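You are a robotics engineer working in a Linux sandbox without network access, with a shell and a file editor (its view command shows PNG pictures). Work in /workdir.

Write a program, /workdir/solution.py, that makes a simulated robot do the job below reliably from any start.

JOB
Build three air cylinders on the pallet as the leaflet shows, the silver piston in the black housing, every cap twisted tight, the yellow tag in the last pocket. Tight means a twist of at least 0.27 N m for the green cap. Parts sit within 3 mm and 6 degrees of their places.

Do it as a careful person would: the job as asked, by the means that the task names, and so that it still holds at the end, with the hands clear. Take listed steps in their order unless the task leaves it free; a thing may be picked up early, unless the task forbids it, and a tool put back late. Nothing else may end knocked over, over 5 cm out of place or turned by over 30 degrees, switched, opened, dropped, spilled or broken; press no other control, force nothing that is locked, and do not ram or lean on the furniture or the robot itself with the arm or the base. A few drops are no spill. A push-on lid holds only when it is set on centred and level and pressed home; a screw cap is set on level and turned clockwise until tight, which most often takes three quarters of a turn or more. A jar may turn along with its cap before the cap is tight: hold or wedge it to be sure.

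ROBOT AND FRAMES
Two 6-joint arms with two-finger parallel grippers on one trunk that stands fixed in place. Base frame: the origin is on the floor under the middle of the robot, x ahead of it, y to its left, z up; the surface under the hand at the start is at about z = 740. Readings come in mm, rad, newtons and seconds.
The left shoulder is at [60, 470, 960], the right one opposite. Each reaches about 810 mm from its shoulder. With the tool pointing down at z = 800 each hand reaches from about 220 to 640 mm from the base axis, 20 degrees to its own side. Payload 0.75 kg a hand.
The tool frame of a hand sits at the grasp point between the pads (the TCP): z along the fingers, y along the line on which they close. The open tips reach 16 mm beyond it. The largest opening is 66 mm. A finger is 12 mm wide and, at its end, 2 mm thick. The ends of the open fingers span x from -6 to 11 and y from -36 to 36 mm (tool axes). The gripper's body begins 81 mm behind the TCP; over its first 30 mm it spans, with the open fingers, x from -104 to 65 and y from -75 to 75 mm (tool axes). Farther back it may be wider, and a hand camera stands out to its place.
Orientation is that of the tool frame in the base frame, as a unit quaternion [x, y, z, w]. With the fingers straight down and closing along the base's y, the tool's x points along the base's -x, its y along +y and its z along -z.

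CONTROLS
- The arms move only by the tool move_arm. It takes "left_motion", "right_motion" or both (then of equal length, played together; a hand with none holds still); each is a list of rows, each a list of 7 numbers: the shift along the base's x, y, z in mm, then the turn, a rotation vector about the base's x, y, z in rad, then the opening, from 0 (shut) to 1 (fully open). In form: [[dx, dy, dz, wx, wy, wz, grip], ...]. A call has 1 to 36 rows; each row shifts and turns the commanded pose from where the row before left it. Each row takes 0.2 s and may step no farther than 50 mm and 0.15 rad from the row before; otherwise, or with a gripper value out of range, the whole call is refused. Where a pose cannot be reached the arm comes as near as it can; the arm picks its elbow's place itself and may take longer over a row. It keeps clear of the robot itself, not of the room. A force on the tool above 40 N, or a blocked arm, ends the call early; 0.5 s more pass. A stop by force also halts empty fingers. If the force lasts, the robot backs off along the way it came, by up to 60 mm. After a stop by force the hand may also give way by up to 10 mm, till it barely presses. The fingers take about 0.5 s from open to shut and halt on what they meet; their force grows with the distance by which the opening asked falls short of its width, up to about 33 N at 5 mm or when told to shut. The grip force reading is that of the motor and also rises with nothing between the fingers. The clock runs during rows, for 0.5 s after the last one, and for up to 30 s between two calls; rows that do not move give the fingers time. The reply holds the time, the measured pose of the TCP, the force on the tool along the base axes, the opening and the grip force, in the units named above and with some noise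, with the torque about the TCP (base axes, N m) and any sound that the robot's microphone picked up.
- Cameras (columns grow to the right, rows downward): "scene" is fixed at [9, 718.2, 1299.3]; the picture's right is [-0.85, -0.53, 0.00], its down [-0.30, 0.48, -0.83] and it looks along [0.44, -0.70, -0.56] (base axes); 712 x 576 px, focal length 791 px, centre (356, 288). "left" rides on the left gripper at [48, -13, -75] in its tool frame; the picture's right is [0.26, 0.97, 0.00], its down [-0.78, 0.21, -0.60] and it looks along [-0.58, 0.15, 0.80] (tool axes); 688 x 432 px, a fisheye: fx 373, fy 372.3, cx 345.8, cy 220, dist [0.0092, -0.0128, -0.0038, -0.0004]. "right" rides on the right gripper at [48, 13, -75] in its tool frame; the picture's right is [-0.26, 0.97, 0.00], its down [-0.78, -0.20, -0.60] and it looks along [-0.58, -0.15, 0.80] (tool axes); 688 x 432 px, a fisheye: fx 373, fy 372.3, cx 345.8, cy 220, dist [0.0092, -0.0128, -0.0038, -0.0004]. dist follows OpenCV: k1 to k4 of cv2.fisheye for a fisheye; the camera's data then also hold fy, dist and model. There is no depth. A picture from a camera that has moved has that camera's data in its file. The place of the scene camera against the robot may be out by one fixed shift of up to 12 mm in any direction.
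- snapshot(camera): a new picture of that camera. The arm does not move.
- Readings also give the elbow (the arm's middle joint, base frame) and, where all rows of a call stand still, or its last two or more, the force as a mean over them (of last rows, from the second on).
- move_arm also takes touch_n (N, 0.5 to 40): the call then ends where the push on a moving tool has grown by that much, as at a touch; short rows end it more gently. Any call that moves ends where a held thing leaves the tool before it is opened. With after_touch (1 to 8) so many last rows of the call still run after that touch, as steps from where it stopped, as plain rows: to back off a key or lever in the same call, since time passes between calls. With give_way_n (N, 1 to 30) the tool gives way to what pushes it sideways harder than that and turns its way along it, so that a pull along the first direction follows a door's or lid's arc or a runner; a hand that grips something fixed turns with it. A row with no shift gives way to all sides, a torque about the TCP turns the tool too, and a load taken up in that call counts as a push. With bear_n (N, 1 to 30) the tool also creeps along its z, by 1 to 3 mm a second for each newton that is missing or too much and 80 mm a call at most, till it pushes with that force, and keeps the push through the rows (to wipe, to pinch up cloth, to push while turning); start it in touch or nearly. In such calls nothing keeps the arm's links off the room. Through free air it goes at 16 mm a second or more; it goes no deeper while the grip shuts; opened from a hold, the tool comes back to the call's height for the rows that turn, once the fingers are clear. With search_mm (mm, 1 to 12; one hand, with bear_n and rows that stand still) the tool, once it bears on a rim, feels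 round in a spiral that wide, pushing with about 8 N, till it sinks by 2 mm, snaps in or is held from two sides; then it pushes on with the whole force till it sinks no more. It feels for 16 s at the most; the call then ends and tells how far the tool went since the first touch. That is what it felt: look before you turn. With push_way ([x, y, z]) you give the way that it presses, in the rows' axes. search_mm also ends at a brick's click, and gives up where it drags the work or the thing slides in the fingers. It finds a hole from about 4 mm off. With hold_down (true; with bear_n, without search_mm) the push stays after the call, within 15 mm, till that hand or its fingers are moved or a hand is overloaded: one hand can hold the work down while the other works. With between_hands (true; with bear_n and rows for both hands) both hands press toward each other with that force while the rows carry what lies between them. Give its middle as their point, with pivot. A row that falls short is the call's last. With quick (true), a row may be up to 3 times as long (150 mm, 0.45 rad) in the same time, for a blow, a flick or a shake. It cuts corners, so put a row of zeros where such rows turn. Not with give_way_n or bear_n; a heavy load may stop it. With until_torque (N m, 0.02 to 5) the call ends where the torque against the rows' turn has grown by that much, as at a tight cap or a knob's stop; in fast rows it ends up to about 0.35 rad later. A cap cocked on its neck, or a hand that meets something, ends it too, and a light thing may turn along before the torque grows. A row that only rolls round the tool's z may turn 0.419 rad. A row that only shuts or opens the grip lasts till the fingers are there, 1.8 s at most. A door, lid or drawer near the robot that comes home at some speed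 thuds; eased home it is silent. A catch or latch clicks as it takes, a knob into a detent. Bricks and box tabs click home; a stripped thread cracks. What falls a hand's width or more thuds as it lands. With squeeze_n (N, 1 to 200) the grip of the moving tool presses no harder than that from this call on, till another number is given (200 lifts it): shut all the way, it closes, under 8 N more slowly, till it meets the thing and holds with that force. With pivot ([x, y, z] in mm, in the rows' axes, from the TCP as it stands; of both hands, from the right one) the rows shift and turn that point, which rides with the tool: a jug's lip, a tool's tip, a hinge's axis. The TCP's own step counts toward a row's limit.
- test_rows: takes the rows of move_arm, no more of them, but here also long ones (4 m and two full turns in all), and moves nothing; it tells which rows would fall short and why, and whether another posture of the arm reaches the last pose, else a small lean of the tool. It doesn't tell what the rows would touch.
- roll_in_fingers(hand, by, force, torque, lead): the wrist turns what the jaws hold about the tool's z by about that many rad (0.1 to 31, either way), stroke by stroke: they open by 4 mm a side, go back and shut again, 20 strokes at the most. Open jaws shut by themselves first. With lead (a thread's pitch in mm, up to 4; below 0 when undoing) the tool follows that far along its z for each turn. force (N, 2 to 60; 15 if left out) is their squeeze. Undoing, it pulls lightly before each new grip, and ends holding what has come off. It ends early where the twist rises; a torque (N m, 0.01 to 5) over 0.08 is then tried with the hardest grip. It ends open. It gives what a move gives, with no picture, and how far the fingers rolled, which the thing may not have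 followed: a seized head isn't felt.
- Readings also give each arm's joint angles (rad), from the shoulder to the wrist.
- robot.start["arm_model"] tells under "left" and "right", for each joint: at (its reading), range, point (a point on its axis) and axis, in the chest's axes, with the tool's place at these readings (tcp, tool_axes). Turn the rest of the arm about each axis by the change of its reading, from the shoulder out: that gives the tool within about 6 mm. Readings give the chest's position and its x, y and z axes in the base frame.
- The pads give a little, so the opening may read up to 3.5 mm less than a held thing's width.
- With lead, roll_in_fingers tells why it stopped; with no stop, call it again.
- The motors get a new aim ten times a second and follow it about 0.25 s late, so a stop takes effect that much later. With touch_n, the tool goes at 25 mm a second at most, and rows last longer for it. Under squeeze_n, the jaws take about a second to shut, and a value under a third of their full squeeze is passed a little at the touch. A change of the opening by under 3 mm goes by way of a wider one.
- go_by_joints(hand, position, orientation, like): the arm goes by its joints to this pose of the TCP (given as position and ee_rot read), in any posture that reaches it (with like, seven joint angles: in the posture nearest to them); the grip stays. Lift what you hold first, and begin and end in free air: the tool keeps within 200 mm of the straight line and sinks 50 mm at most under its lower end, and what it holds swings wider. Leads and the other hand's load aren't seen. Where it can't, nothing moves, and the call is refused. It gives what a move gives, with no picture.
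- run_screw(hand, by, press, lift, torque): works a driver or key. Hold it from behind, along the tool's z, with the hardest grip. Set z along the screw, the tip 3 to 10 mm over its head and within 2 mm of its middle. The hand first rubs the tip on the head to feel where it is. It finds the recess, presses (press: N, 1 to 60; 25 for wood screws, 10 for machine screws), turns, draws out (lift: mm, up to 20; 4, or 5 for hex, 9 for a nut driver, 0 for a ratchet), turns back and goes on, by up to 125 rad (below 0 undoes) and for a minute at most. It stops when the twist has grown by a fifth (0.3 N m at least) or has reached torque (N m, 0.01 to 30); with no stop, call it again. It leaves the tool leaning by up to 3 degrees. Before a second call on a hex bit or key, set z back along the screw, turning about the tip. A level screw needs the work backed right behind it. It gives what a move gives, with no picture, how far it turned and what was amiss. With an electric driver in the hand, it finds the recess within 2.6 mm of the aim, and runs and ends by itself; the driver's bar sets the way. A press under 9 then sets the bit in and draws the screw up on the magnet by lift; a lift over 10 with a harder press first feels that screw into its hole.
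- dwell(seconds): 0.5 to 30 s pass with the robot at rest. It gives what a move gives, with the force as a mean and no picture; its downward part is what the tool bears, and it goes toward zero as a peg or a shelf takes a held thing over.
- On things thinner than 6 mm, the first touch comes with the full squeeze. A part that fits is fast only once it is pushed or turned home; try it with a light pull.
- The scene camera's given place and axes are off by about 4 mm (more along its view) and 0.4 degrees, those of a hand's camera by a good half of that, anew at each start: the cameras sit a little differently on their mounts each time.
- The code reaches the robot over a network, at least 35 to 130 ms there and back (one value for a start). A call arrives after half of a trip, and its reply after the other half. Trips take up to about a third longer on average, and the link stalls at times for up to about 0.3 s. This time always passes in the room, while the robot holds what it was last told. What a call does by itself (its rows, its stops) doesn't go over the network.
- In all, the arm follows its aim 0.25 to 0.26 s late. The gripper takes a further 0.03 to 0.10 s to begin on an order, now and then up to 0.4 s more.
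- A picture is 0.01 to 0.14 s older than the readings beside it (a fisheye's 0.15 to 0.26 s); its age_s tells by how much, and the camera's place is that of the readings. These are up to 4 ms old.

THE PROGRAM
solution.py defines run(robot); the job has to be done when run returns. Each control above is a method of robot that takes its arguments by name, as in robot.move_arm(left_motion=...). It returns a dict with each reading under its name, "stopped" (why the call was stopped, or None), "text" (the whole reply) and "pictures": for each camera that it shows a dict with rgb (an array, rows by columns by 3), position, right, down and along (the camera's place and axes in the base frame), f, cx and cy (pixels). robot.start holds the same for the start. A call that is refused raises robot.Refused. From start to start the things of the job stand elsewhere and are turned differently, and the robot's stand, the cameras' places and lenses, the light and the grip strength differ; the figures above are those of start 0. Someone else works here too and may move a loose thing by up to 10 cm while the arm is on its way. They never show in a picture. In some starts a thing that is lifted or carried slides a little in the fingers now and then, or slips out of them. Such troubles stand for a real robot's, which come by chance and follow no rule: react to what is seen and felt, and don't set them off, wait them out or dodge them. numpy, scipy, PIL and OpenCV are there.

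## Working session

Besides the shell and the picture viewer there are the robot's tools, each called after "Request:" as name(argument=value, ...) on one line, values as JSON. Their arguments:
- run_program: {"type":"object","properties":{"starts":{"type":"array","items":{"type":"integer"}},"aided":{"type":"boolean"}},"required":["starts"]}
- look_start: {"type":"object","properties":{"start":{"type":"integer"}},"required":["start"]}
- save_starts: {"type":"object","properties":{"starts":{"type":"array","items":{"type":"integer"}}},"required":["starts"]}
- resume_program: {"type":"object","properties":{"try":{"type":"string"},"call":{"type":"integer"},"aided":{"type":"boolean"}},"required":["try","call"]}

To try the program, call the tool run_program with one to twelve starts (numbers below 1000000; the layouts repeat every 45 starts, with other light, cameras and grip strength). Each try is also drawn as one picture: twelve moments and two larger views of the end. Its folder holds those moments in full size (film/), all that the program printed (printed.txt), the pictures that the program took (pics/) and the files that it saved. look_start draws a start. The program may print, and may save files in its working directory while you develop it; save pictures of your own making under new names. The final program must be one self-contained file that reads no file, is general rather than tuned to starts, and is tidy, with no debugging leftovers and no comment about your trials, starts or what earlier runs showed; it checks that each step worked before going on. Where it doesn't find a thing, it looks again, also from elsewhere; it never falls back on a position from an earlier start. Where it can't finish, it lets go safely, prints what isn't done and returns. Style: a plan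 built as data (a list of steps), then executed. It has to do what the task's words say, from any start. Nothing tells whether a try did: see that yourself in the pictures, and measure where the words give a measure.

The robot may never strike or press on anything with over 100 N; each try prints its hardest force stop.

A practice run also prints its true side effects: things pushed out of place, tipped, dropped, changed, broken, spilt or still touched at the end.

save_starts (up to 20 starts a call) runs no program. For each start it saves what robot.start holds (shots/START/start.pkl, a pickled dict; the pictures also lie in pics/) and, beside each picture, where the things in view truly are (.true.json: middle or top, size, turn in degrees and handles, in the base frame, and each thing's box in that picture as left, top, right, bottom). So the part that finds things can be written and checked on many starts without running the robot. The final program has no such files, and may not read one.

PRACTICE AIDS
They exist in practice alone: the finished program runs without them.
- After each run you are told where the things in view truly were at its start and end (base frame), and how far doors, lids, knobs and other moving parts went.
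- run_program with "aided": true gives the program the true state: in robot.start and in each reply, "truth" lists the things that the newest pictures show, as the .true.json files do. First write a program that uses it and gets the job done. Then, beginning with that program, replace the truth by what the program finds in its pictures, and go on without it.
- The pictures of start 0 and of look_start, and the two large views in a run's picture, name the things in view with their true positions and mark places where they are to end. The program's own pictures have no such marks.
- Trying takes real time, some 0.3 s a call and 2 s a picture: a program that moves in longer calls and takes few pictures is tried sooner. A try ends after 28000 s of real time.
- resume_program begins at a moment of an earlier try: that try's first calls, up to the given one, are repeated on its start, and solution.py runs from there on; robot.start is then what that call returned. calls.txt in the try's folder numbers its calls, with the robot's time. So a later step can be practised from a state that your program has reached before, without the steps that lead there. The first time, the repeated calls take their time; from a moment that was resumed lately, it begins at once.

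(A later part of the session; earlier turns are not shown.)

```bash
cd /workdir && cat src/g_survey.py src/h_bench.py
```

```text
# ---------------------------------------------------------------------------- making out the bench

LEAFLET_LEAN, LEAFLET_LENGTH, LEAFLET_TOP = 26.8 * DEG, 297.0, 1010.0
PALLET_HALF, PALLET_CORNER = (79.0, 51.5), 7.0
RUNNERS_HALF, RUNNERS_TOP = (67.0, 64.0), 759.0  # the black strips along the pallet's long sides
HOLDER_TOP, PEG_TOP = 754.0, 761.0
TRUNK = Block(np.zeros(2), 836.0, half=(181.0, 400.0))


def find_leaflet(views, pallet):
    """The frame of the leaflet's board, x across and y up it: the plane on which its print is alike in all views."""
    prints = []
    for view in views:
        grey = np.log(view.colour.mean(2) + 0.05)
        detail = cv2.GaussianBlur(grey, (0, 0), 3) - cv2.GaussianBlur(grey, (0, 0), 9)
        prints.append(np.tanh(detail / 0.1) * cv2.erode(np.uint8(view.free), np.ones((21, 21))))
    board = np.mgrid[-240:241:8, 20:170:8, 0:1].reshape(3, -1).T

    def frame(distance, yaw):
        return pose([pallet[0, 3] + distance, pallet[1, 3], TABLE],
                    rot_z(yaw) @ rot_y(LEAFLET_LEAN - np.pi / 2) @ rot_z(-np.pi / 2))

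    def likeness(guess):
        pixels = [view.project(carry(frame(*guess), board)) for view in views]
        seen = np.array([sample(image, at) * view.shows(at) for view, image, at in zip(views, prints, pixels)])
        return np.sum(seen.sum(0) ** 2 - (seen ** 2).sum(0))

    distance, yaw = max(itertools.product(np.arange(60, 300, 8), np.arange(-20, 21, 4) * DEG), key=likeness)
    return frame(*max(itertools.product(distance + np.arange(-6, 7, 2), yaw + np.arange(-3, 4) * DEG), key=likeness))


def colour_map(views, colours, height):
    """For each cell, the share of the views in which it has one of these colours."""
    votes, count = 0, 0
    for view in views:
        covered, shown = mapped(view, np.float32(sum(colour.covers(view.colour) for colour in colours) > 0), height)
        votes, count = votes + covered * shown, count + shown
    return votes / np.maximum(count, 1)


def disc(radius):
    return cv2.getStructuringElement(cv2.MORPH_ELLIPSE, (int(2 * radius / CELL) | 1,) * 2)


def find_holders(views):
    """The teal holders."""
    teal = cv2.morphologyEx(np.uint8(colour_map(views, [TEAL, GREENISH], HOLDER_TOP) > 0.45), cv2.MORPH_CLOSE, disc(18))
    teal = cv2.morphologyEx(teal, cv2.MORPH_OPEN, disc(12))
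    holders = []
    for contour in cv2.findContours(teal, cv2.RETR_EXTERNAL, cv2.CHAIN_APPROX_NONE)[0]:
        centre, size, angle = cv2.minAreaRect(np.float32(MAP[contour[:, 0, 1], contour[:, 0, 0]]))
        if 35 < min(size) < 80 and max(size) > 90:
            holders.append(Block(np.array(centre), HOLDER_TOP, half=np.array(size) / 2, yaw=angle * DEG))
    return holders


def find_cloth(views):
    """Blocks that cover any red thing that is larger than a housing."""
    red = cv2.morphologyEx(np.uint8(colour_map(views, [REDDISH], 770) > 0.4), cv2.MORPH_CLOSE, disc(8))
    red = cv2.morphologyEx(red, cv2.MORPH_OPEN, disc(32))
    inward = CELL * cv2.distanceTransform(red, cv2.DIST_L2, 5)[::20, ::20]
    return [Block(place, TABLE + min(80, 40 + depth), 22)
            for place, depth in zip(MAP[::20, ::20][inward > 0], inward[inward > 0])]


def likely_places(views, kind, heights, allowed, count):
    """Places on the map where edges of all directions meet the kind's colour, the likeliest first."""
    blur = (0, 0), (0.5 * kind.radius + 2) / CELL
    total, weight = 0, 0.5
    for view in views:
        colours, shown = mapped(view, view.colour, heights + kind.height / 2)
        slope = np.dstack(np.gradient(np.log(colours[..., 2 if kind is SPRING else 1] + 0.05)))
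        slope = slope / (norm(slope) + 0.04)[..., None] * cv2.erode(np.uint8(shown), np.ones((3, 3)))[..., None]
        slope = slope[..., 0] + 1j * slope[..., 1]
        edges, straight = cv2.GaussianBlur(abs(slope) ** 2, *blur), slope ** 2
        knots = edges - np.hypot(cv2.GaussianBlur(straight.real, *blur), cv2.GaussianBlur(straight.imag, *blur))
        total = total + knots * cv2.GaussianBlur(np.float32(kind.colour.covers(colours) & shown), *blur)
        weight = weight + cv2.GaussianBlur(np.float32(shown), *blur) ** 2
    cue = allowed * total / weight
    peaks = (cue == cv2.dilate(cue, disc(kind.radius))) & (cue > max(0.02, 0.12 * cue.max()))
    return MAP[peaks][np.argsort(-cue[peaks])][:count]


# Where each hand takes the pictures of a survey: x, y to its own side, heading to its own side and lean in degrees.
SURVEY = {"left": [(250, 280, -15, -10), (380, 280, -5, -10), (500, 220, -45, -5),
                   (400, 100, -10, -10), (250, 110, 5, -10)],
          "right": [(250, 210, -15, -10), (380, 210, -5, -10), (500, 150, -45, -5),
                    (400, 40, -10, -10), (250, 50, 5, -10)]}
SURVEY_HEIGHT, TRAVEL_HEIGHT, LOOKOUT_HEIGHT = 940.0, 838.0, 812.0


class Bench:
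    """The robot's two arms and all that is known about the things in front of it."""

    def __init__(self, robot, kinds):
        self.arms = [Arm(robot, "right"), Arm(robot, "left")]
        self.arms[0].other, self.arms[1].other = self.arms[::-1]
        self.calibration = Calibration(self.arms)
        self.wanted = list(kinds)
        self.loose, self.holders, self.cloth = [], [], []
        self.filled = {pocket: [] for pocket in POCKETS}
        self.ledges = {pocket: (0.0, 0.0) for pocket in POCKETS}  # how clearly they showed, and their yaw there
        self.leaflet = self.area = None
        self.parked, self.tight, self.misses, self.failures = set(), set(), [], []

    # ---- what is where

    def note_fitted(self, kind, pocket):
        self.wanted.remove(kind)
        self.filled[pocket].append(kind)
        self.loose = [part for part in self.loose if part.kind in self.wanted]

    def note_lifted(self, pocket):
        """From now on, what is in the pocket counts as one loose cylinder."""
        self.filled[pocket], self.ledges[pocket] = [], (0.0, 0.0)
        self.wanted.append(CYLINDER)
        self.loose.append(Part(CYLINDER, pose(self.pocket(pocket) + CYLINDER.seat * UP), PALLET_TOP + CYLINDER.seat))

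    def note_apart(self, kinds):
        """Looks for these parts in place of the loose cylinder."""
        self.wanted = [kind for kind in self.wanted if kind is not CYLINDER] + kinds
        self.loose = [part for part in self.loose if part.kind in self.wanted]
        self.look_again(kinds)

    # ---- room

    @property
    def pallet(self):
        return self.calibration.pallet

    @property
    def pallet_block(self):
        return Block(self.pallet[:3, 3], PALLET_TOP, PALLET_CORNER, PALLET_HALF, yaw_of(self.pallet))

    def pocket(self, name):
        return carry(self.pallet, [*POCKETS[name], 0])

    def gaps(self, pocket):
        """The yaw of the gaps between the ledges of the housing in this pocket, up to a third of a turn."""
        return yaw_of(self.pallet) + self.ledges[pocket][1] + THIRD / 2

    def top_in(self, pocket):
        return PALLET_TOP + max([kind.seat + kind.height for kind in self.filled[pocket]], default=0)

    def blocks(self, but=()):
        """All that is in the way, but for these parts and for what stands in these pockets."""
        runners = replace(self.pallet_block, top=RUNNERS_TOP, radius=0.0, half=RUNNERS_HALF)
        blocks = [TRUNK, self.pallet_block, runners, *self.holders, *self.cloth]
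        blocks += [Block(holder.centre, PEG_TOP, 4, np.where(holder.half > 40, holder.half - 15, 0), holder.yaw)
                   for holder in self.holders]
        blocks += [Block(self.pocket(name), self.top_in(name), RADIUS) for name in POCKETS
                   if self.filled[name] and name not in but]
        for part in self.loose:
            if part not in but:
                size = part.kind.radius if part.upright else np.hypot(part.kind.radius, part.kind.height / 2)
                blocks.append(Block(part.middle, 2 * part.middle[2] - part.level + 4 * (not part.upright), size + 1))
        return np.array([block.row for block in blocks])

    def clearance(self, arm, tool, opening, blocks):
        """How near the hand comes to anything, less an allowance that grows toward its wrist."""
        local = hand_points(arm.side, round(opening))
        points, behind = carry(tool, local), TIP[2] - local[:, 2]
        room = np.maximum((points - self.leaflet[:3, 3]) @ self.leaflet[:3, 2], points[:, 2] - LEAFLET_TOP) - 4
        room = np.where(behind > 35, np.minimum(room, points[:, 2] - TABLE), room)
        near = blocks[distances(points[::8], blocks).min(0) < 50]
        if len(near):
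            low = points[:, 2] < near[:, -1].max() + 15
            room[low] = np.minimum(room[low], distances(points[low], near).min(1))
        return np.min(room - np.minimum(0.05 * behind, 5))

    def free_spots(self, part, count=9):
        """Places on the bare table, well apart, at which this part can be set down."""
        cells = MAP[::6, ::6].reshape(-1, 2)
        room = beside(cells[:, None], *self.blocks([part]).T[:-1]).min(1)
        room = np.minimum(room, -(cells - self.leaflet[:2, 3]) @ unit(self.leaflet[:2, 1]) - 15) - part.kind.radius
        room[(cells @ self.area[:, :2].T + self.area[:, 2]).max(1) > -part.kind.radius] = 0
        liking = np.where(room > 12, np.minimum(room, 50) - 0.04 * norm(cells - [350, 0]), -np.inf)
        spots = []
        while len(spots) < count and liking.max() > -np.inf:
            spots.append(np.r_[cells[np.argmax(liking)], TABLE])
            liking[norm(cells - spots[-1][:2]) < 55] = -np.inf
        return spots

    # ---- getting about

    def travel(self, arm, goal, rest=1, alone=True):
        """Takes the hand up, over everything and down to the goal, once the other hand is out of the way."""
        if alone:
            self.park(arm.other)
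        self.parked.discard(arm)
        for height, bow in ((0, 0), (30, 30), (70, 70)):
            up, across, down = arm.route(goal, TRAVEL_HEIGHT + height, bow)
            rooms = (self.clearance(arm, arm.forward(joints), MAX_OPENING, np.array([TRUNK.row])) for joints in across)
            if self.leaflet is None or all(room > 4 for room in rooms):
                break
        path = [arm.backward(arm.read)]
        for joints in up + across + down:
            if abs(joints - path[-1]).max() > 1e-4:
                path.append(joints)
        if path[1:]:
            arm.follow(path[1:], rest)

    @property
    def working(self):
        return min(self.arms, key=lambda arm: arm in self.parked)

    def park(self, arm):
        if arm not in self.parked:
            self.travel(arm, pose([270, 400 * arm.side, 1000], tool_axes(-15 * DEG * arm.side, 0)), rest=0, alone=False)
            self.parked.add(arm)

    # ---- looking

    def look(self, arm):
        view = arm.look()
        self.calibration.follow(view)
        view.screens = self.holders + [self.pallet_block]
        return view

    def see_pallet(self, view, least=30):
        """Corrects the pallet's pose and the arm's errors by what the view shows of the pallet."""
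        bare = copy.copy(view)
        bare.screens = []
        for name in POCKETS:
            if self.filled[name]:
                bare.hide(self.pocket(name) + np.r_[ring(RADIUS, 0), ring(RADIUS, self.top_in(name) - PALLET_TOP)], 3)
        empty = [name for name in POCKETS if not self.filled[name]]
        fit = self.calibration.learn(bare, pallet_outline(empty), least=least)
        view.camera = bare.camera
        return fit

    def see_pocket(self, view, pocket):
        """The middle of the pocket, or that of the housing in it, at the level of the pallet's top."""
        self.calibration.loosen_pallet(0.5, 0.3 * DEG)
        dev.keep('pocket', view, pocket=pocket, pallet=self.pallet, filled={k: [x.name for x in v] for k, v in self.filled.items()})  #DBG
        seen = self.see_pallet(view)
        kind = (self.filled[pocket] + [POCKET])[0]
        fit = locate(view, kind, pose(self.pocket(pocket) + kind.seat * UP), 4 if seen and kind is POCKET else 12,
                     0.4 if seen else 1.0, 0.003)
        middle = fit.frame[:3, 3] - kind.seat * UP
        dev.log('  pocket', seen and (seen.matched, seen.shown), fit.matched, fit.shown, middle - self.pocket(pocket), self.calibration.state[:3] * [1, 1, 57.3])  #DBG
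        if fit.matched < 20 or fit.share < 0.3:
            if seen and kind is POCKET:
                return self.pocket(pocket)
            raise Setback(f"the {pocket} pocket is not to be seen")
        self.calibration.follow_pallet(self.pocket(pocket), middle)
        return middle

    def sits(self, view, kind, pocket):
        """Whether the view shows the part in its place; a cap may stand proud. Also notes the housing's ledges."""
        bare, outer = copy.copy(view), self.filled[pocket][0] if kind.drop else kind
        bare.hide(self.pocket(pocket) + np.r_[ring(RADIUS, 0), ring(RADIUS, CYLINDER_HEIGHT + PROUD)], 3)
        self.calibration.loosen_pallet(0.5, 0.3 * DEG)
        self.see_pallet(bare)
        view.camera = bare.camera
        expected = pose(self.pocket(pocket) + outer.seat * UP)
        fit = locate(view, outer, expected, 10, 1.5, 0.06 if kind is CAP else 0.03, (0, PROUD))
        off, coloured = twist_between(expected, fit.frame), 1.0
        if kind.drop:
            shifts = np.mgrid[-2.5:2.6:0.5, -2.5:2.6:0.5, 0:1].reshape(3, -1).T
            crown = view.project(carry(fit.frame, kind.crown + UP * (kind.seat - outer.seat)))
            colours = sample(view.colour, crown + view.drift(fit.frame[:3, 3], shifts))
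            coloured = kind.colour.covers(colours).mean(1).max()
        if outer.height == HOUSING_HEIGHT:
            yaw, clear = turn_of_marks(view, fit.frame, 16.3, HOUSING_HEIGHT, 11)
            self.ledges[pocket] = max(self.ledges[pocket], (clear, yaw - yaw_of(self.pallet)))
        dev.log(dev.n(), ' check', kind.name, fit.matched, fit.shown, off * [1, 1, 1, 57, 57, 57], '%.2f' % coloured, dev.theta(expected[:3, 3]) if kind in (CAP, CYLINDER) else dev.near(expected[:3, 3], 35))  #DBG
        dev.keep('check', view, kind=kind.name, outer=outer.name, expected=expected, frame=fit.frame)  #DBG
        aside, higher, tilt = (7, PROUD + 2.5, 11 * DEG) if kind is CAP else (10 if kind.drop else 5, 2.2, 3.5 * DEG)
        return (fit.share > 0.4 and norm(off[:2]) < aside and off[2] < higher and norm(off[3:5]) < tilt
                and coloured > 0.7 and not (kind is SPRING and bronze_outside_bore(view, fit.frame)))

    def inspect(self, arm, kind, pocket):
        """Whether the part sits in its place, as the hand sees it from where it is and then from above.

        A spring that leans toward the camera looks seated, so it takes two views to be sure of one.
        """
        needed = 1 + (kind is SPRING) - self.sits(self.look(arm), kind, pocket)
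        eye = (arm.tool @ arm.mount)[:3, 3]
        others = [(hand, tool) for hand, tool in self.overheads(self.pocket(pocket) + UP * HOUSING_HEIGHT)
                  if norm((tool @ hand.mount)[:3, 3] - eye) > 35][:3]
        while 0 < needed <= len(others):
            arm, tool = others.pop(0)
            self.travel(arm, tool)
            needed -= self.sits(self.look(arm), kind, pocket)
        return needed == 0

    def overheads(self, target):
        """Hands with poses from which their cameras look steeply down on the target, the easiest first."""
        above, options, blocks = np.r_[target[:2], max(target[2] + 35, LOOKOUT_HEIGHT)], [], self.blocks()
        for arm, swing in itertools.product(self.arms, (0, -40, 40, -80, 80)):
            tools = [pose(above - axes @ (TIP + [-5, 0, 0]), axes)
                     for axes in (tool_axes(arm.bearing(target) + swing * DEG, lean * DEG) for lean in (0, 10, 20, 30))]
            options += [(arm, tool) for tool in sorted(tools, key=arm.strain)
                        if arm.strain(tool) < 25 and self.clearance(arm, tool, 66, blocks) > 2][:1]
        return sorted(options, key=lambda row: row[0].strain(row[1]))

    def vantage(self, view, swing):
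        """A pose from which the hand that took this view sees the most of the pallet."""
        arm, probe, centre = view.arm, copy.copy(view), self.pallet[:3, 3]
        points = carry(self.pallet, pallet_outline(POCKETS)[:, 0])
        heading = arm.bearing(centre) + swing

        def worth(tool):
            probe.camera = tool @ arm.mount
            if tool[0, 3] < 235 or arm.strain(tool) > 8:
                return -1
            away = probe.eye - centre
            return probe.shows(probe.project(points), 25).mean() * away[2] / norm(away) ** 1.5

        return max((pose([*(centre - back * rot_z(heading)[:, 0])[:2], height], tool_axes(heading, lean * DEG))
                    for back in range(20, 280, 20) for height in (880, 910) for lean in (-10, 0, 10, 20)), key=worth)

    def find_pallet(self, views):
        """Finds the pallet in the views, then looks at it closely with each hand. Returns these further views."""
        score, guess = spot_pallet(views, 18)
        if score < 3:
            raise Setback("the pallet is not to be seen")
        self.calibration.set_pallet(guess, 15, 5 * DEG)
        closer = []
        for arm in self.arms[::-1]:
            for swing in (25, -25, 0, 45):
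                self.travel(arm, self.vantage(next(view for view in views if view.arm is arm), swing * DEG))
                view = arm.look()
                self.calibration.follow(view)
                score, start = spot_pallet([view], 4, self.pallet)
                if score > 1.5 and self.calibration.learn(view, pallet_outline(POCKETS, label=False), start):
                    closer.append(view)
                dev.log('vantage', arm.name, score, len(closer), self.calibration.state[:3])  #DBG
                if sum(view.arm is arm for view in closer) == 2:
                    break
            else:
                raise Setback(f"the {arm.name} hand does not make out the pallet")
        for view in views + closer:
            view.arm.place(view)
        turned = self.pallet @ pose([0, 0, 0], rot_z(np.pi))
        if print_on_label(views + closer, turned) > print_on_label(views + closer, self.pallet):
            self.calibration.state[2] += np.pi
        return closer

    def overviews(self, count):
        """Pictures of the whole table by both hands, from slightly other places for each count."""
        views, offset = [], 22 * rot_z(2.4 * count)[:2, 0] * bool(count)
        for arm in self.arms:
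            arm.want_opening(MAX_OPENING)
            for x, y, heading, lean in SURVEY[arm.name]:
                self.travel(arm, pose([x + offset[0], arm.side * y + offset[1], SURVEY_HEIGHT],
                                      tool_axes(arm.side * heading * DEG, lean * DEG)))
                views.append(arm.look())
        return views

    def settle(self, views, closer=()):
        """Learns from the views what they show of the pallet, and places them all by what is then known."""
        for view in views:
            self.calibration.follow(view)
            self.see_pallet(view, least=40)
        self.calibration.forget_passing([*views, *closer])

    def note_parts(self, views, kinds):
        """Notes anew where the parts of these kinds lie."""
        for view in views:
            view.hide(carry(self.leaflet, box_corners((-320, 320), (0, LEAFLET_LENGTH), (0, 1))), 2)
            view.hide(carry(self.pallet, pallet_outline([])[:, 0] * [1.1, 1, 1]), 4)
            view.screens = self.holders + [self.pallet_block]
        self.loose = [part for part in self.loose if part.kind not in kinds]
        for kind in sorted(set(kinds), key=lambda kind: (-kind.radius, -kind.least_score, kind.name)):
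            parts, count = [], self.wanted.count(kind)
            for tilts in (kind.tilts, kind.fallen):
                if tilts and sum(part.believed for part in parts) < count:
                    parts += self.search(views, kind, tilts, count + 5)
            parts.sort(key=lambda part: -part.score)
            self.loose += [part for k, part in enumerate(parts)
                           if all(norm(part.middle - other.middle) > 1.7 * kind.radius for other in parts[:k])][:count]
        dev.log('loose', *[f'\n  {p.kind.name} {p.middle} tilt {tilt_of(p.frame) / DEG:.0f} {p.score:.2f}' for p in self.loose if p.kind in kinds])  #DBG

    def note_area(self):
        """Notes the sides of the area that is sure to be table, since things stand all round it."""
        points = [carry(self.pallet, ring(100, 0))]
        points += [carry(part.frame, part.kind.rims) for part in self.loose if part.upright and part.score > 0.4]
        points += [carry(pose([*holder.centre, TABLE], rot_z(holder.yaw)),
                         box_corners(*np.outer([*holder.half, 0], [-1, 1]))) for holder in self.holders]
        self.area = ConvexHull(np.concatenate(points)[:, :2]).equations

    def survey(self, attempt):
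        """Makes out the fingers, the pallet, the leaflet, the holders and the parts."""
        views = self.overviews(attempt)
        for arm in self.arms:
            arm.find_fingers([view for view in views if view.arm is arm])
        closer = self.find_pallet(views)
        self.settle(views, closer)
        views += closer
        self.leaflet = find_leaflet(views, self.pallet)
        for view in views:
            view.hide(carry(self.leaflet, box_corners((-320, 320), (0, LEAFLET_LENGTH), (0, 1))), 2)
        self.holders, self.cloth = find_holders(views), find_cloth(views)
        self.note_parts(views, self.wanted)
        self.note_area()

    def look_again(self, kinds, missed=None):
        """Looks over the table for the parts of these kinds, after one has fallen or was not at its place."""
        self.misses.append(missed)
        views = self.overviews(len(self.misses))
        self.calibration.loosen_pallet(1, 0.5 * DEG)
        self.settle(views)
        self.note_parts(views, kinds)

    def levels_at(self, place, kind):
        """The heights on which a part near this place may rest. What seemed a cylinder may be a cap on a housing."""
        off_holder = min([holder.aside(place) for holder in self.holders], default=99)
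        off_pallet = self.pallet_block.aside(place)
        housings = [miss.level + HOUSING_HEIGHT for miss in self.misses
                    if miss and miss.kind is CYLINDER and norm(miss.middle[:2] - place) < RADIUS]
        return ([TABLE] * int(off_holder > -10 and off_pallet > -12) + [PALLET_TOP] * int(off_pallet < 3)
                + [PEG_TOP if kind is CAP else HOLDER_TOP] * int(off_holder < 4) + housings[-1:] * (kind is CAP))

    def search(self, views, kind, tilts, count):
        """The parts of this kind that the views show at these tilts, where no other thing is known to be.

        What has been missed at a close look counts for less.
        """
        heights, allowed = np.full(MAP.shape[:2], TABLE), (MAP - self.leaflet[:2, 3]) @ self.leaflet[:2, 1] < 0
        for block in self.holders + [self.pallet_block]:
            heights[block.aside(MAP) < 0] = block.top
        taken = [Block(self.pocket(name), 0, RADIUS + 4) for name in POCKETS if self.filled[name]]
        taken += [Block(part.middle, 0, part.kind.radius + 3) for part in self.loose
                  if part.kind is not kind and part.score > 0.4]
        allowed &= TRUNK.aside(MAP) > 8
        for block in taken:
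            allowed &= block.aside(MAP) > 0
        found = []
        for place in likely_places(views, kind, heights, allowed, count):
            levels = self.levels_at(place, kind)
            spot = np.r_[place, levels[0] + kind.height / 2]
            near = [view for view in sorted(views, key=lambda view: norm(spot - view.eye))
                    if view.shows(view.project(spot), 8) and norm(spot - view.eye) < 2 * (view.eye - spot)[2]][:4]
            if near:
                part = Part(kind, None, TABLE, -np.inf)
                for level in levels:
                    postures = kind.postures(place, level, tilts, spins=1)
                    score, frame = best_frame(near, kind, postures, 4 if kind is SPRING else 11)
                    if score > part.score:
                        part = Part(kind, frame, level, score)
                if part.believed and all(block.aside(part.middle) > 0 for block in taken):
                    part.score *= 0.6 ** sum(miss.kind is kind and norm(miss.middle - part.middle) < 12
                                             for miss in self.misses if miss)
                    found.append(part)
        return found
```

```bash
cd /workdir && cat src/i_planner.py src/j_handling.py
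```

```text
# ---------------------------------------------------------------------------- choosing how to move a part

LEANS, LYING_LEANS = np.arange(-20, 41, 10) * DEG, np.arange(-50, 61, 10) * DEG
STEEP_LEANS, HEADINGS = LYING_LEANS[abs(LYING_LEANS) > 35 * DEG], np.arange(0, 360, 15) * DEG
FINE_LEANS, FINE_HEADINGS = np.arange(-25, 56, 5) * DEG, np.arange(0, 360, 5) * DEG
GAP = 9.0  # by how much the open fingers are wider than the part
DETOUR = 6.0  # the cost of setting a part down on the way
RIM = PALLET_TOP - POCKET_DEPTH + HOUSING_HEIGHT
NUDGE_HEIGHT = RIM + 3.5


def pinch_point(lean):
    """The point of the tips that meets the axis of a standing part: toward their lower corner if they lean."""
    return TIP + [3.5 * np.clip(lean / (30 * DEG), -1, 1), 0, 0]


def tool_at(point, heading, lean):
    axes = tool_axes(heading, lean)
    return pose(point - axes @ pinch_point(lean), axes)


def lowest_tip(tool):
    return carry(tool, FINGER_BODY[:4])[:, 2].min()


def backed_off(tool, distance=30.0):
    """The pose drawn back along the fingers by this distance at least, and till they are above all parts."""
    return tool @ pose([0, 0, -max(distance, (LOOKOUT_HEIGHT - lowest_tip(tool)) / -tool[2, 2])])


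@dataclass
class Grasp:
    """A pose of a hand round a part. Its cost is at least that of the arm's posture, and more for want of room."""
    bench: Bench
    blocks: np.ndarray
    arm: Arm
    tool: np.ndarray
    width: float
    entry: float = 0.0  # how far the tips come down beside the part
    extra: float = 0.0

    @property
    def lean(self):
        return heading_and_lean(self.tool)[1]

    def least(self):
        strain = self.arm.strain(self.tool)
        if strain > 25:
            return np.inf
        failures = sum(self.resembles(other) for other in self.bench.failures)
        return strain + self.extra + (self.lean / (28 * DEG)) ** 2 + 4 * failures

    def resembles(self, other):
        twist = twist_between(self.tool, other.tool)
        return other.arm is self.arm and norm(twist[:3]) < 25 and norm(twist[3:]) < 25 * DEG

    def drift(self):
        """Where the hand is, as seen from this pose, when the tips pass the part's top on their way down."""
        return self.arm.hover(self.tool, self.entry)[:3, 3] - self.tool[:3, 3]

    @property
    def opening(self):
        return min(self.width + GAP + 2 * abs(self.drift @ self.tool[:3, 1]), MAX_OPENING)

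    def cost(self):
        tools = [self.tool, shifted(self.tool, self.drift)] if self.entry else [self.tool]
        if self.tool[0, 2] > 0.1:
            tools += stretch(self.tool, backed_off(self.tool), 40)
        room = min(self.bench.clearance(self.arm, tool, self.opening, self.blocks) for tool in tools)
        return self.least + (max(7 - room, 0) / 2) ** 2 + 30 * max(0.5 - room, 0) if room > -4 else np.inf


@dataclass
class Move:
    """A part is taken, and put into its pocket or, if there is a spot, down on the table."""
    pick: Grasp = None
    put: Grasp = None
    spot: np.ndarray = None
    extra: float = 0.0

    @property
    def least(self):
        return self.pick.least + self.put.least + self.extra if self.pick else np.inf

    @property
    def cost(self):
        return self.pick.cost + self.put.cost + self.extra if self.pick else np.inf


def cheapest(options):
    best = Move()
    for option in sorted(options, key=lambda option: option.least):
        if option.least >= best.cost:
            break
        if option.cost < best.cost:
            best = option
    return best


def possible(grasps):
    """Those of the grasps that can be made, the easiest first."""
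    return sorted((grasp for grasp in grasps if grasp.least < np.inf and grasp.cost < np.inf),
                  key=lambda grasp: grasp.cost)


class Planner:
    """Finds the easiest next move on a part's way to its pocket."""

    def __init__(self, bench, part, pocket):
        self.bench, self.part, self.pocket, self.kind = bench, part, pocket, part.kind
        self.inertia = 1.0
        self.blocks = bench.blocks(but=[part, pocket] if part.level > PALLET_TOP else [part])
        foot = bench.pocket(pocket) + UP * (self.kind.seat + self.kind.drop)
        self.in_pocket = self.standing_grasps(foot, 0, bench.blocks(but=[part, pocket]))

    def standing_grasps(self, foot, entry, blocks, leans=LEANS, headings=HEADINGS):
        """For each arm and lean, the grasps at all headings."""
        point = foot + UP * (self.kind.height - self.kind.grip_depth)
        return [[Grasp(self.bench, blocks, arm, tool_at(point, heading, lean), self.kind.width, entry)
                 for heading in headings] for arm in self.bench.arms for lean in leans]

    def lying_grasps(self, frame, level, leans, grips):
        """The grasps on the part as it lies or stands upside down, with the tips on its bed or well round it."""
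        along, upturned = np.arctan2(frame[1, 2], frame[0, 2]), tilt_of(frame) > UPTURNED - 30 * DEG
        top = frame[2, 3] + self.kind.depth_under(-frame[:3, :3])
        for (height, width, askew), heading, lean in itertools.product(
                grips, HEADINGS if upturned else (along, along + np.pi), leans):
            axes = tool_axes(heading + askew, lean)
            tool = pose(carry(frame, UP * height) - axes @ (pinch_point(lean) if upturned else TIP), axes)
            if not upturned:
                tool = shifted(tool, axes[:, 2] * min((lowest_tip(tool) - level - 0.5) / np.cos(lean), 9))
            for arm in self.bench.arms:
                yield Grasp(self.bench, self.blocks, arm, tool, width, top - lowest_tip(tool))

    @staticmethod
    def pairings(picks, puts, turns=range(len(HEADINGS))):
        """The picks and puts by the same arm at the same lean, their headings one of these steps apart."""
        return [Move(pick, put_row[(k + step) % len(put_row)]) for pick_row, put_row in zip(picks, puts)
                for k, pick in enumerate(pick_row) if pick.least < np.inf for step in turns]

    def from_present_posture(self, picks):
        """The picks, each dearer by how far the hand has to turn for it."""
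        turns = ((pick, norm(pick.tool[:3, :3] - pick.arm.read[:3, :3]).max()) for pick in picks)
        return [replace(pick, extra=self.inertia * min(1.0, swing / (30 * DEG))) for pick, swing in turns]

    def spots(self):
        """Free spots on the table, each with the grasps there and the cost of going on from it."""
        spots = self.bench.free_spots(self.part)
        tables = [self.standing_grasps(spot, self.kind.grip_depth, self.blocks) for spot in spots]
        return sorted(((spot, table, DETOUR + cheapest(self.pairings(table, self.in_pocket)).cost)
                       for spot, table in zip(spots, tables)), key=lambda row: row[2])

    def next_move(self, direct=True, detours=True):
        """The fingers close square to the axis of a part that stands askew, and a cap is turned to meet its gaps."""
        if not self.part.upright:
            return self.move_lying() if detours else Move()
        picks = self.standing_grasps(self.part.frame[:3, 3], self.kind.grip_depth, self.blocks)
        picks = [[replace(pick, extra=pick.extra + 400 * (pick.tool[:3, 1] @ self.part.frame[:3, 2]) ** 2)
                  for pick in self.from_present_posture(row)] for row in picks]
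        turns = range(len(HEADINGS))
        if self.kind is CAP:
            first = round((self.bench.gaps(self.pocket) - yaw_of(self.part.frame)) / HEADINGS[1])
            turns = range(first, first + len(HEADINGS), len(HEADINGS) // 3)
        moves = [cheapest(self.pairings(picks, self.in_pocket, turns) if direct else [])]
        if detours and moves[0].cost > DETOUR + 3 and self.kind is not CYLINDER:
            moves += [replace(cheapest(self.pairings(picks, table)), spot=spot, extra=onward)
                      for spot, table, onward in self.spots]
            if cheapest(moves).cost > DETOUR + 10:
                picks = sum(self.standing_grasps(self.part.frame[:3, 3], self.kind.grip_depth, self.blocks,
                                                 FINE_LEANS, FINE_HEADINGS), [])
                for pick in possible(self.from_present_posture(picks))[:4]:
                    moves += [move for move, _ in self.set_downs(pick, pick.lean, 0)]
        return cheapest(moves)

    def set_downs(self, pick, lean, extra, count=5):
        """The moves that set the part down at the best spots with this lean, each with the part's frame there."""
        held = inverse(pick.tool) @ self.part.frame
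        for (spot, _, onward), heading in itertools.product(self.spots[:count], HEADINGS[::2]):
            frame = self.kind.resting(tool_axes(heading, lean) @ held[:3, :3], spot, TABLE)
            put = Grasp(self.bench, self.blocks, pick.arm, frame @ inverse(held), pick.width)
            if lowest_tip(put.tool) > TABLE - 1:
                yield Move(pick, put, spot, onward + extra), frame

    def crosswise(self, before):
        """The easiest grasp, low round the part on its housing, that closes across this earlier one."""
        foot = np.r_[self.bench.pocket(self.pocket)[:2], NUDGE_HEIGHT + self.kind.grip_depth - self.kind.height]
        grasps = sum(self.standing_grasps(foot, 0, self.blocks), [])
        best = cheapest(replace(grasp, extra=12 * (grasp.tool[:3, 1] @ before.tool[:3, 1]) ** 2) for grasp in grasps)
        return best if best.cost < np.inf else before

    def way_out(self, load):
        """The easiest move that sets down the part, which this load holds, as it now sits in the fingers."""
        self.part.frame = load.frame
        pick = Grasp(self.bench, self.blocks, load.arm, load.arm.tool, load.width)
        leans = [pick.lean] + [lean for lean in FINE_LEANS if abs(lean - pick.lean) < self.kind.rights_itself]
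        moves = [move for lean in leans for move, _ in self.set_downs(pick, lean, (lean - pick.lean) ** 2 * 20)]
        return min(moves, key=lambda move: move.put.cost + min(move.extra, 50), default=Move())

    def short_of_righted(self, lean, pick, frame):
        """How far the part, taken in this frame by this pick, is from its next posture on the way to standing once
        the hand has that lean. Up to 1 it will tip over into that posture."""
        kind = self.kind
        goal = max(tilt for tilt in kind.tilts + kind.fallen if tilt < kind.off_upright(frame) - 25 * DEG)
        reached = kind.off_upright(tool_axes(0, lean) @ pick.tool[:3, :3].T @ frame[:3, :3])
        return abs(reached - goal) / kind.rights_itself

    def steep_pick(self, frame):
        """The easiest grasp from which the hand can right the part if it lies like this on the table."""
        return cheapest(grasp for grasp in self.lying_grasps(frame, TABLE, STEEP_LEANS, self.kind.lying_grips[:1])
                        if min(self.short_of_righted(lean, grasp, frame) for lean in STEEP_LEANS) < 1)

    def move_lying(self):
        """Rights the part or, where there is no room to take it steeply enough, lays it down elsewhere."""
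        kind = self.kind
        picks = possible(self.from_present_posture(
            self.lying_grasps(self.part.frame, self.part.level, LYING_LEANS, kind.lying_grips)))
        moves = []
        for lean in LYING_LEANS:
            shorts = [(pick, self.short_of_righted(lean, pick, self.part.frame))
                      for pick in picks if pick.width == kind.width]
            for pick, short in [(pick, short) for pick, short in shorts if short < 1][:6]:
                moves += [move for move, _ in self.set_downs(pick, lean, 4 * short ** 2)]
        for pick in picks[:3]:
            if cheapest(moves).cost > pick.cost + 3 * DETOUR + 8:
                by_its_ends = abs(pick.tool[:3, 1] @ self.part.frame[:3, 2]) > 0.7
                for move, frame in self.set_downs(pick, 0 if by_its_ends else pick.lean, DETOUR + 9, None):
                    if move.put.cost < np.inf:
                        moves.append(replace(move, extra=move.extra + self.steep_pick(kind.settled(frame, TABLE)).cost))
        return cheapest(moves)


# ---------------------------------------------------------------------------- handling a part

# Where a part is tried, from the middle of its place as that is seen.
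SEARCH = [np.zeros(3)] * 2 + [1.1 * rot_z(k * 144 * DEG)[:, 0] for k in range(5)]


def with_marks(view, frame):
    """A cap's frame, turned so that its x points at one of its marks."""
    yaw, clear = turn_of_marks(view, frame, 15, CAP_HEIGHT, 4)
    dev.log('  marks %.0f %.2f' % (yaw / DEG, clear))  #DBG
    return frame @ pose([0, 0, 0], rot_z(yaw - yaw_of(frame))) if clear > CLEAR_MARKS else frame


def without(view, kind, frame):
    """The view with what this part covers marked as hidden."""
    view = copy.copy(view)
    view.hide(carry(frame, kind.rims), 4)
    return view


@dataclass
class Load:
    """A part in a hand, with its frame in the tool's."""
    arm: Arm
    part: Part
    held: np.ndarray
    width: float

    @property
    def frame(self):
        return self.arm.tool @ self.held

    def upright_at(self, foot, tool, yaw=None):
        """The pose, turned much like this one, at which the part stands upright with its foot there."""
        axes = turn(np.cross(tool[:3, :3] @ self.held[:3, 2], UP)) @ tool[:3, :3]
        if yaw is not None:
            axes = rot_z(wrap(yaw - yaw_of(axes @ self.held[:3, :3]), THIRD)) @ axes
        return pose(foot - axes @ self.held[:3, 3], axes)

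    @property
    def is_held(self):
        return self.width - 3.5 < self.arm.opening < self.width + 2

    def feel(self):
        if not self.is_held:
            raise Setback(f"the {self.arm.name} hand does not hold the {self.part.kind.name}")

    def see(self, view):
        """Corrects where the part sits in the fingers. It has slid down in them if it then fits the view far better."""
        self.feel()
        kind, frame = self.part.kind, self.frame
        dev.keep('held', view, kind=kind.name, frame=frame)  #DBG
        lift, margin = (0.2, 0.2) if kind.drop else (1.0, 0.1)
        fits = [locate(view, kind, shifted(frame, -slide * UP), 5, lift, 0.025) for slide in (0, 3, 6, 9, 12)
                if slide < kind.grip_depth + 2]
        fit = max(fits, key=lambda fit: fit.share + margin * (fit is fits[0]))
        dev.log('  held' if fit is fits[0] else '  SLID', kind.name, fit.matched, fit.shown, twist_between(self.held, inverse(self.arm.tool) @ fit.frame) * [1, 1, 1, 57, 57, 57], (inverse(self.arm.tool) @ fit.frame)[:3, 3])  #DBG
        self.held = inverse(self.arm.tool) @ (with_marks(view, fit.frame) if kind is CAP else fit.frame)


class Handler:
    """Takes parts up, sets them down and puts them into their places."""

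    def __init__(self, bench):
        self.bench = bench
        self.load = self.tried = None  # what is held, and the grasp that was tried last

    def sight(self, view, part):
        """Finds the part in a close view, near where it is thought to be. Returns whether it is there.

        A cap that shows no marks is upside down. Which end of a fallen housing is which does not show from above.
        """
        kind, places, reach = part.kind, [part.middle], 13
        dev.keep('sight', view, kind=kind.name, frame=part.frame, level=part.level)  #DBG
        if kind is SPRING:
            places, reach = likely_places([view], kind, part.level, norm(MAP - part.middle[:2]) < 18, 2), 4
        usual = [frame for place in places for frame in kind.postures(place, part.level, kind.tilts)]
        fallen = kind.postures(part.middle, part.level, kind.fallen) if kind is CAP or not part.upright else []
        fallen = [frame for frame in fallen if kind is CYLINDER or frame[:2, 2] @ part.frame[:2, 2] > -0.5]
        for frames in filter(None, (usual, fallen)):
            score, frame = best_frame([view], kind, frames, reach)
            dev.log(' sight', kind.name, '%.2f' % score, kind.middle(frame), kind.middle(frame) - part.middle, round(tilt_of(frame) / DEG), dev.near(part.middle))  #DBG
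            if score > kind.least_score:
                part.frame, part.score = frame, max(part.score, score)
                if self.refine(view, part, 2.0) and not (kind.colour is GREENISH and part.upright
                                                         and green_all_round(view, part.frame, kind.height)):
                    return True
        return False

    @staticmethod
    def refine(view, part, doubt):
        """Fits the part's frame to the view and returns whether it fits. A part that has fallen may stand askew."""
        if part.kind is CYLINDER and part.upright:
            fit = locate_capped(view, part.frame, 2 * doubt)
        else:
            fit = refit(view, part.kind, part.frame, doubt, 0.2 if part.kind.drop else doubt,
                        0.003 if part.upright else 0.04, (6, 4, 3, 2.5))
            if fit.share < 0.6 and part.upright and not part.kind.drop:
                askew = refit(view, part.kind, part.frame, 3, 3, 0.12, (10, 6, 4, 3, 2.5))
                fit = askew if askew.share > max(fit.share + 0.3, 0.65) else fit
                dev.log('  ASKEW' if fit is askew else '  not askew', askew.matched, askew.shown, round(tilt_of(askew.frame) / DEG))  #DBG
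        dev.log('  refine', fit.matched, fit.shown, twist_between(part.frame, fit.frame) * [1, 1, 1, 57, 57, 57], part.kind.middle(fit.frame))  #DBG
        part.frame = with_marks(view, fit.frame) if part.kind is CAP else fit.frame
        return fit.share > 0.35

    def approach(self, planner, direct):
        """Brings a hand over the part and looks, till what it sees bears a move out. None if it finds no such move."""
        move, part = planner.next_move(direct), planner.part
        overheads = self.bench.overheads(part.middle)
        for _ in range(4):
            if move.pick:
                arm, lookout = move.pick.arm, backed_off(move.pick.tool)
                dev.log(dev.n(), 'plan', part.kind.name, '%.1f' % move.cost, move.pick.arm.name, np.array(heading_and_lean(move.pick.tool) + heading_and_lean(move.put.tool)) / DEG, move.spot)  #DBG
            elif overheads:
                arm, lookout = overheads.pop(0)
                dev.log(dev.n(), 'no plan', part.kind.name)  #DBG
            else:
                break
            self.tried = move.pick
            arm.want_opening(MAX_OPENING)
            self.bench.travel(arm, lookout)
            if not self.sight(self.bench.look(arm), part):
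                return None
            move = planner.next_move(direct)
            if move.pick and move.pick.arm is arm and norm(twist_between(lookout, move.pick.tool)[3:]) < 18 * DEG:
                return move
            planner.inertia *= 3
        return None

    def pick(self, part, grasp):
        """Takes the part and lifts it a little. Returns whether the fingers have found it."""
        self.tried, arm, seen = grasp, grasp.arm, part.middle
        arm.want_opening(grasp.opening)
        arm.move(arm.hover(grasp.tool, grasp.entry + 8), step=15, rest=1)
        if not self.refine(self.bench.look(arm), part, 1.0):
            raise Setback(f"the {part.kind.name} is no longer under the hand")
        point = pinch_point(grasp.lean)
        target = carry(grasp.tool, point) + part.middle - seen
        arm.line_up(point, target, 0.7)
        path = arm.sink(point, target[2] - 3.5 * part.lying)
        arm.drive(arm.course(path), path[-1])
        arm.relax()
        dev.log(dev.n(), ' pick error', carry(arm.tool, point) - target, 'opening %.1f' % arm.opening)  #DBG
        if not part.lying and abs(carry(arm.tool, point) - target)[2] > (1.3 if part.kind is CAP else 2.5):
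            arm.line_up(point, target, 1.0, by=ELBOW, tries=4)
            arm.relax()
            dev.log(dev.n(), ' pick error', carry(arm.tool, point) - target)  #DBG
            if (carry(arm.tool, point) - target)[2] > part.kind.grip_depth / 2:
                self.let_go(arm, grasp.opening)
                raise Setback(f"the fingers do not get far enough down beside the {part.kind.name}")
        arm.set_opening(0)
        held = inverse(arm.tool) @ part.frame
        held[1, 3] -= part.kind.middle(held)[1]
        dev.log(dev.n(), ' shut %.1f' % arm.opening, held[:3, 3])  #DBG
        self.load = Load(arm, part, held, grasp.width)
        if not self.load.is_held:
            self.let_go(arm, grasp.opening)
            return False
        self.bench.loose.remove(part)
        arm.move(shifted(arm.tool, 14 * UP), step=5, trust=0)
        return True

    def let_go(self, arm, opening):
        """Opens the fingers and draws them back to where the camera sees the part.

        Tips that cannot open are in a bore, which they would lift, so they are eased out of it first.
        """
        self.load = None
        arm.relax()
        arm.set_opening(opening)
        for _ in range(3):
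            if arm.opening < opening - 3:
                dev.log(dev.n(), ' BLOCKED', arm.opening, opening)  #DBG
                arm.set_opening(arm.opening - 3.5)
                arm.move(shifted(arm.tool, 4 * UP), step=2)
                arm.set_opening(opening)
        tool = arm.tool
        arm.move(shifted(tool, 16 * UP), step=6)
        arm.move(backed_off(tool, 35))
        arm.set_opening(MAX_OPENING)

    def set_down(self, put, spot):
        self.tried, load, kind = put, self.load, self.load.part.kind
        self.bench.travel(load.arm, backed_off(put.tool))
        load.see(self.bench.look(load.arm))
        axes = put.tool[:3, :3] @ load.held[:3, :3]
        tool = kind.resting(axes, spot, TABLE) @ inverse(load.held)
        load.arm.move(shifted(tool, 8 * UP), step=15)
        load.arm.move(shifted(tool, -3 * UP), step=3, trust=0)
        dev.log(dev.n(), ' set down', twist_between(tool, load.arm.tool)[:3], 'tilt %.0f' % (tilt_of(load.frame) / DEG), load.arm.force)  #DBG
        load.part.frame, load.part.level = kind.settled(tool @ load.held, TABLE), TABLE
        self.bench.loose.append(load.part)
        self.let_go(load.arm, min(2 * kind.radius + GAP + 4, MAX_OPENING))

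    def insert(self, put, pocket):
        """Lowers the load into its place and lets go; where it sticks, tries again round about."""
        self.tried, load, arm, kind = put, self.load, self.load.arm, self.load.part.kind
        yaw = self.bench.gaps(pocket) if kind is CAP else None
        mouth = self.bench.pocket(pocket) + UP * kind.mouth
        for attempt, aside in enumerate(SEARCH):
            lookout = load.upright_at(mouth, put.tool, yaw) @ pose([-10 - 8 * (kind is CAP), 0, -42])
            if attempt:
                arm.move(shifted(arm.tool, 12 * UP), lookout, step=10, rest=1)
                self.bench.calibration.loosen_pallet(1.5, 0.7 * DEG)
            else:
                self.bench.travel(arm, lookout)
            view = self.bench.look(arm)
            bare = without(view, kind, load.frame)
            mouth = self.bench.see_pocket(bare, pocket) + UP * kind.mouth
            view.camera = bare.camera
            load.see(view)
            aside = aside + dev.offset(kind, pocket)  #DBG
            if self.push_in(load.upright_at(mouth + aside, put.tool, yaw), mouth + aside):
                return self.let_go(arm, put.opening)
        raise Setback(f"the {kind.name} does not go in")

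    def nudge(self, grasp, part, pocket):
        """Shuts the fingers loosely about the housing's axis, so that a part stuck there is centred and falls in."""
        arm, point = grasp.arm, pinch_point(grasp.lean)
        self.bench.travel(arm, backed_off(grasp.tool, 40))
        view = self.bench.look(arm)
        view.hide(carry(part.frame, np.r_[ring(10, 0), ring(12, part.kind.height)]))
        target = np.r_[self.bench.see_pocket(view, pocket)[:2], NUDGE_HEIGHT]
        arm.want_opening(2 * RADIUS)
        arm.move(arm.hover(shifted(grasp.tool, target - carry(grasp.tool, point)), part.kind.height + 4), step=15)
        arm.line_up(point, target, 0.5)
        path = arm.sink(point, target[2])
        arm.drive(arm.course(path), path[-1])
        arm.relax()
        arm.set_opening(grasp.width + 0.7)
        dev.log(dev.n(), ' nudged', carry(arm.tool, point) - target, arm.opening, arm.name, np.array(heading_and_lean(grasp.tool)) / DEG)  #DBG
        self.let_go(arm, 2 * RADIUS)

    def push_in(self, tool, mouth):
        """Takes the load's foot to the mouth and down from there. Returns whether it may be let go.

        A piston or spring that catches on the edge of the bore slides in once it is free, and a cap is seated later.
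        """
        load, arm, kind, foot = self.load, self.load.arm, self.load.part.kind, self.load.held[:3, 3]
        arm.move(arm.hover(tool, 8), step=10)
        arm.line_up(foot, mouth + 0.8 * UP, 0.4)
        dev.log('  lined', (lambda q: arm.place_of(q, foot) - mouth)(arm.sink(foot, mouth[2])[-1]))  #DBG
        path = arm.sink(foot, mouth[2] - (2.5 if kind is CAP else 4), step=3)
        arm.drive(arm.course(path), path[-1], trust=0)
        dev.log('  sunk', load.frame[:3, 3] - mouth, arm.force, 'lean %.0f' % (heading_and_lean(tool)[1] / DEG))  #DBG
        load.feel()
        depth = mouth[2] - load.frame[2, 3]
        if kind.drop and depth > 2.5:
            rim = mouth[2] - kind.mouth + RIM - PALLET_TOP
            further = np.clip(lowest_tip(arm.tool) - rim - 2.5, 0, 9 - depth)
            arm.move(shifted(arm.tool, -further * UP), step=2.5, trust=0)
        if kind.mouth:
            return True
        if -2 < depth < POCKET_DEPTH - 0.5:
            arm.move(shifted(arm.tool, mouth - load.frame[:3, 3] - UP * (POCKET_DEPTH + 2.5)), step=2.5, trust=0)
        dev.log(dev.n(), ' pushed', kind.name, load.frame[:3, 3] - mouth, arm.force)  #DBG
        return mouth[2] - load.frame[2, 3] > 2.4
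```

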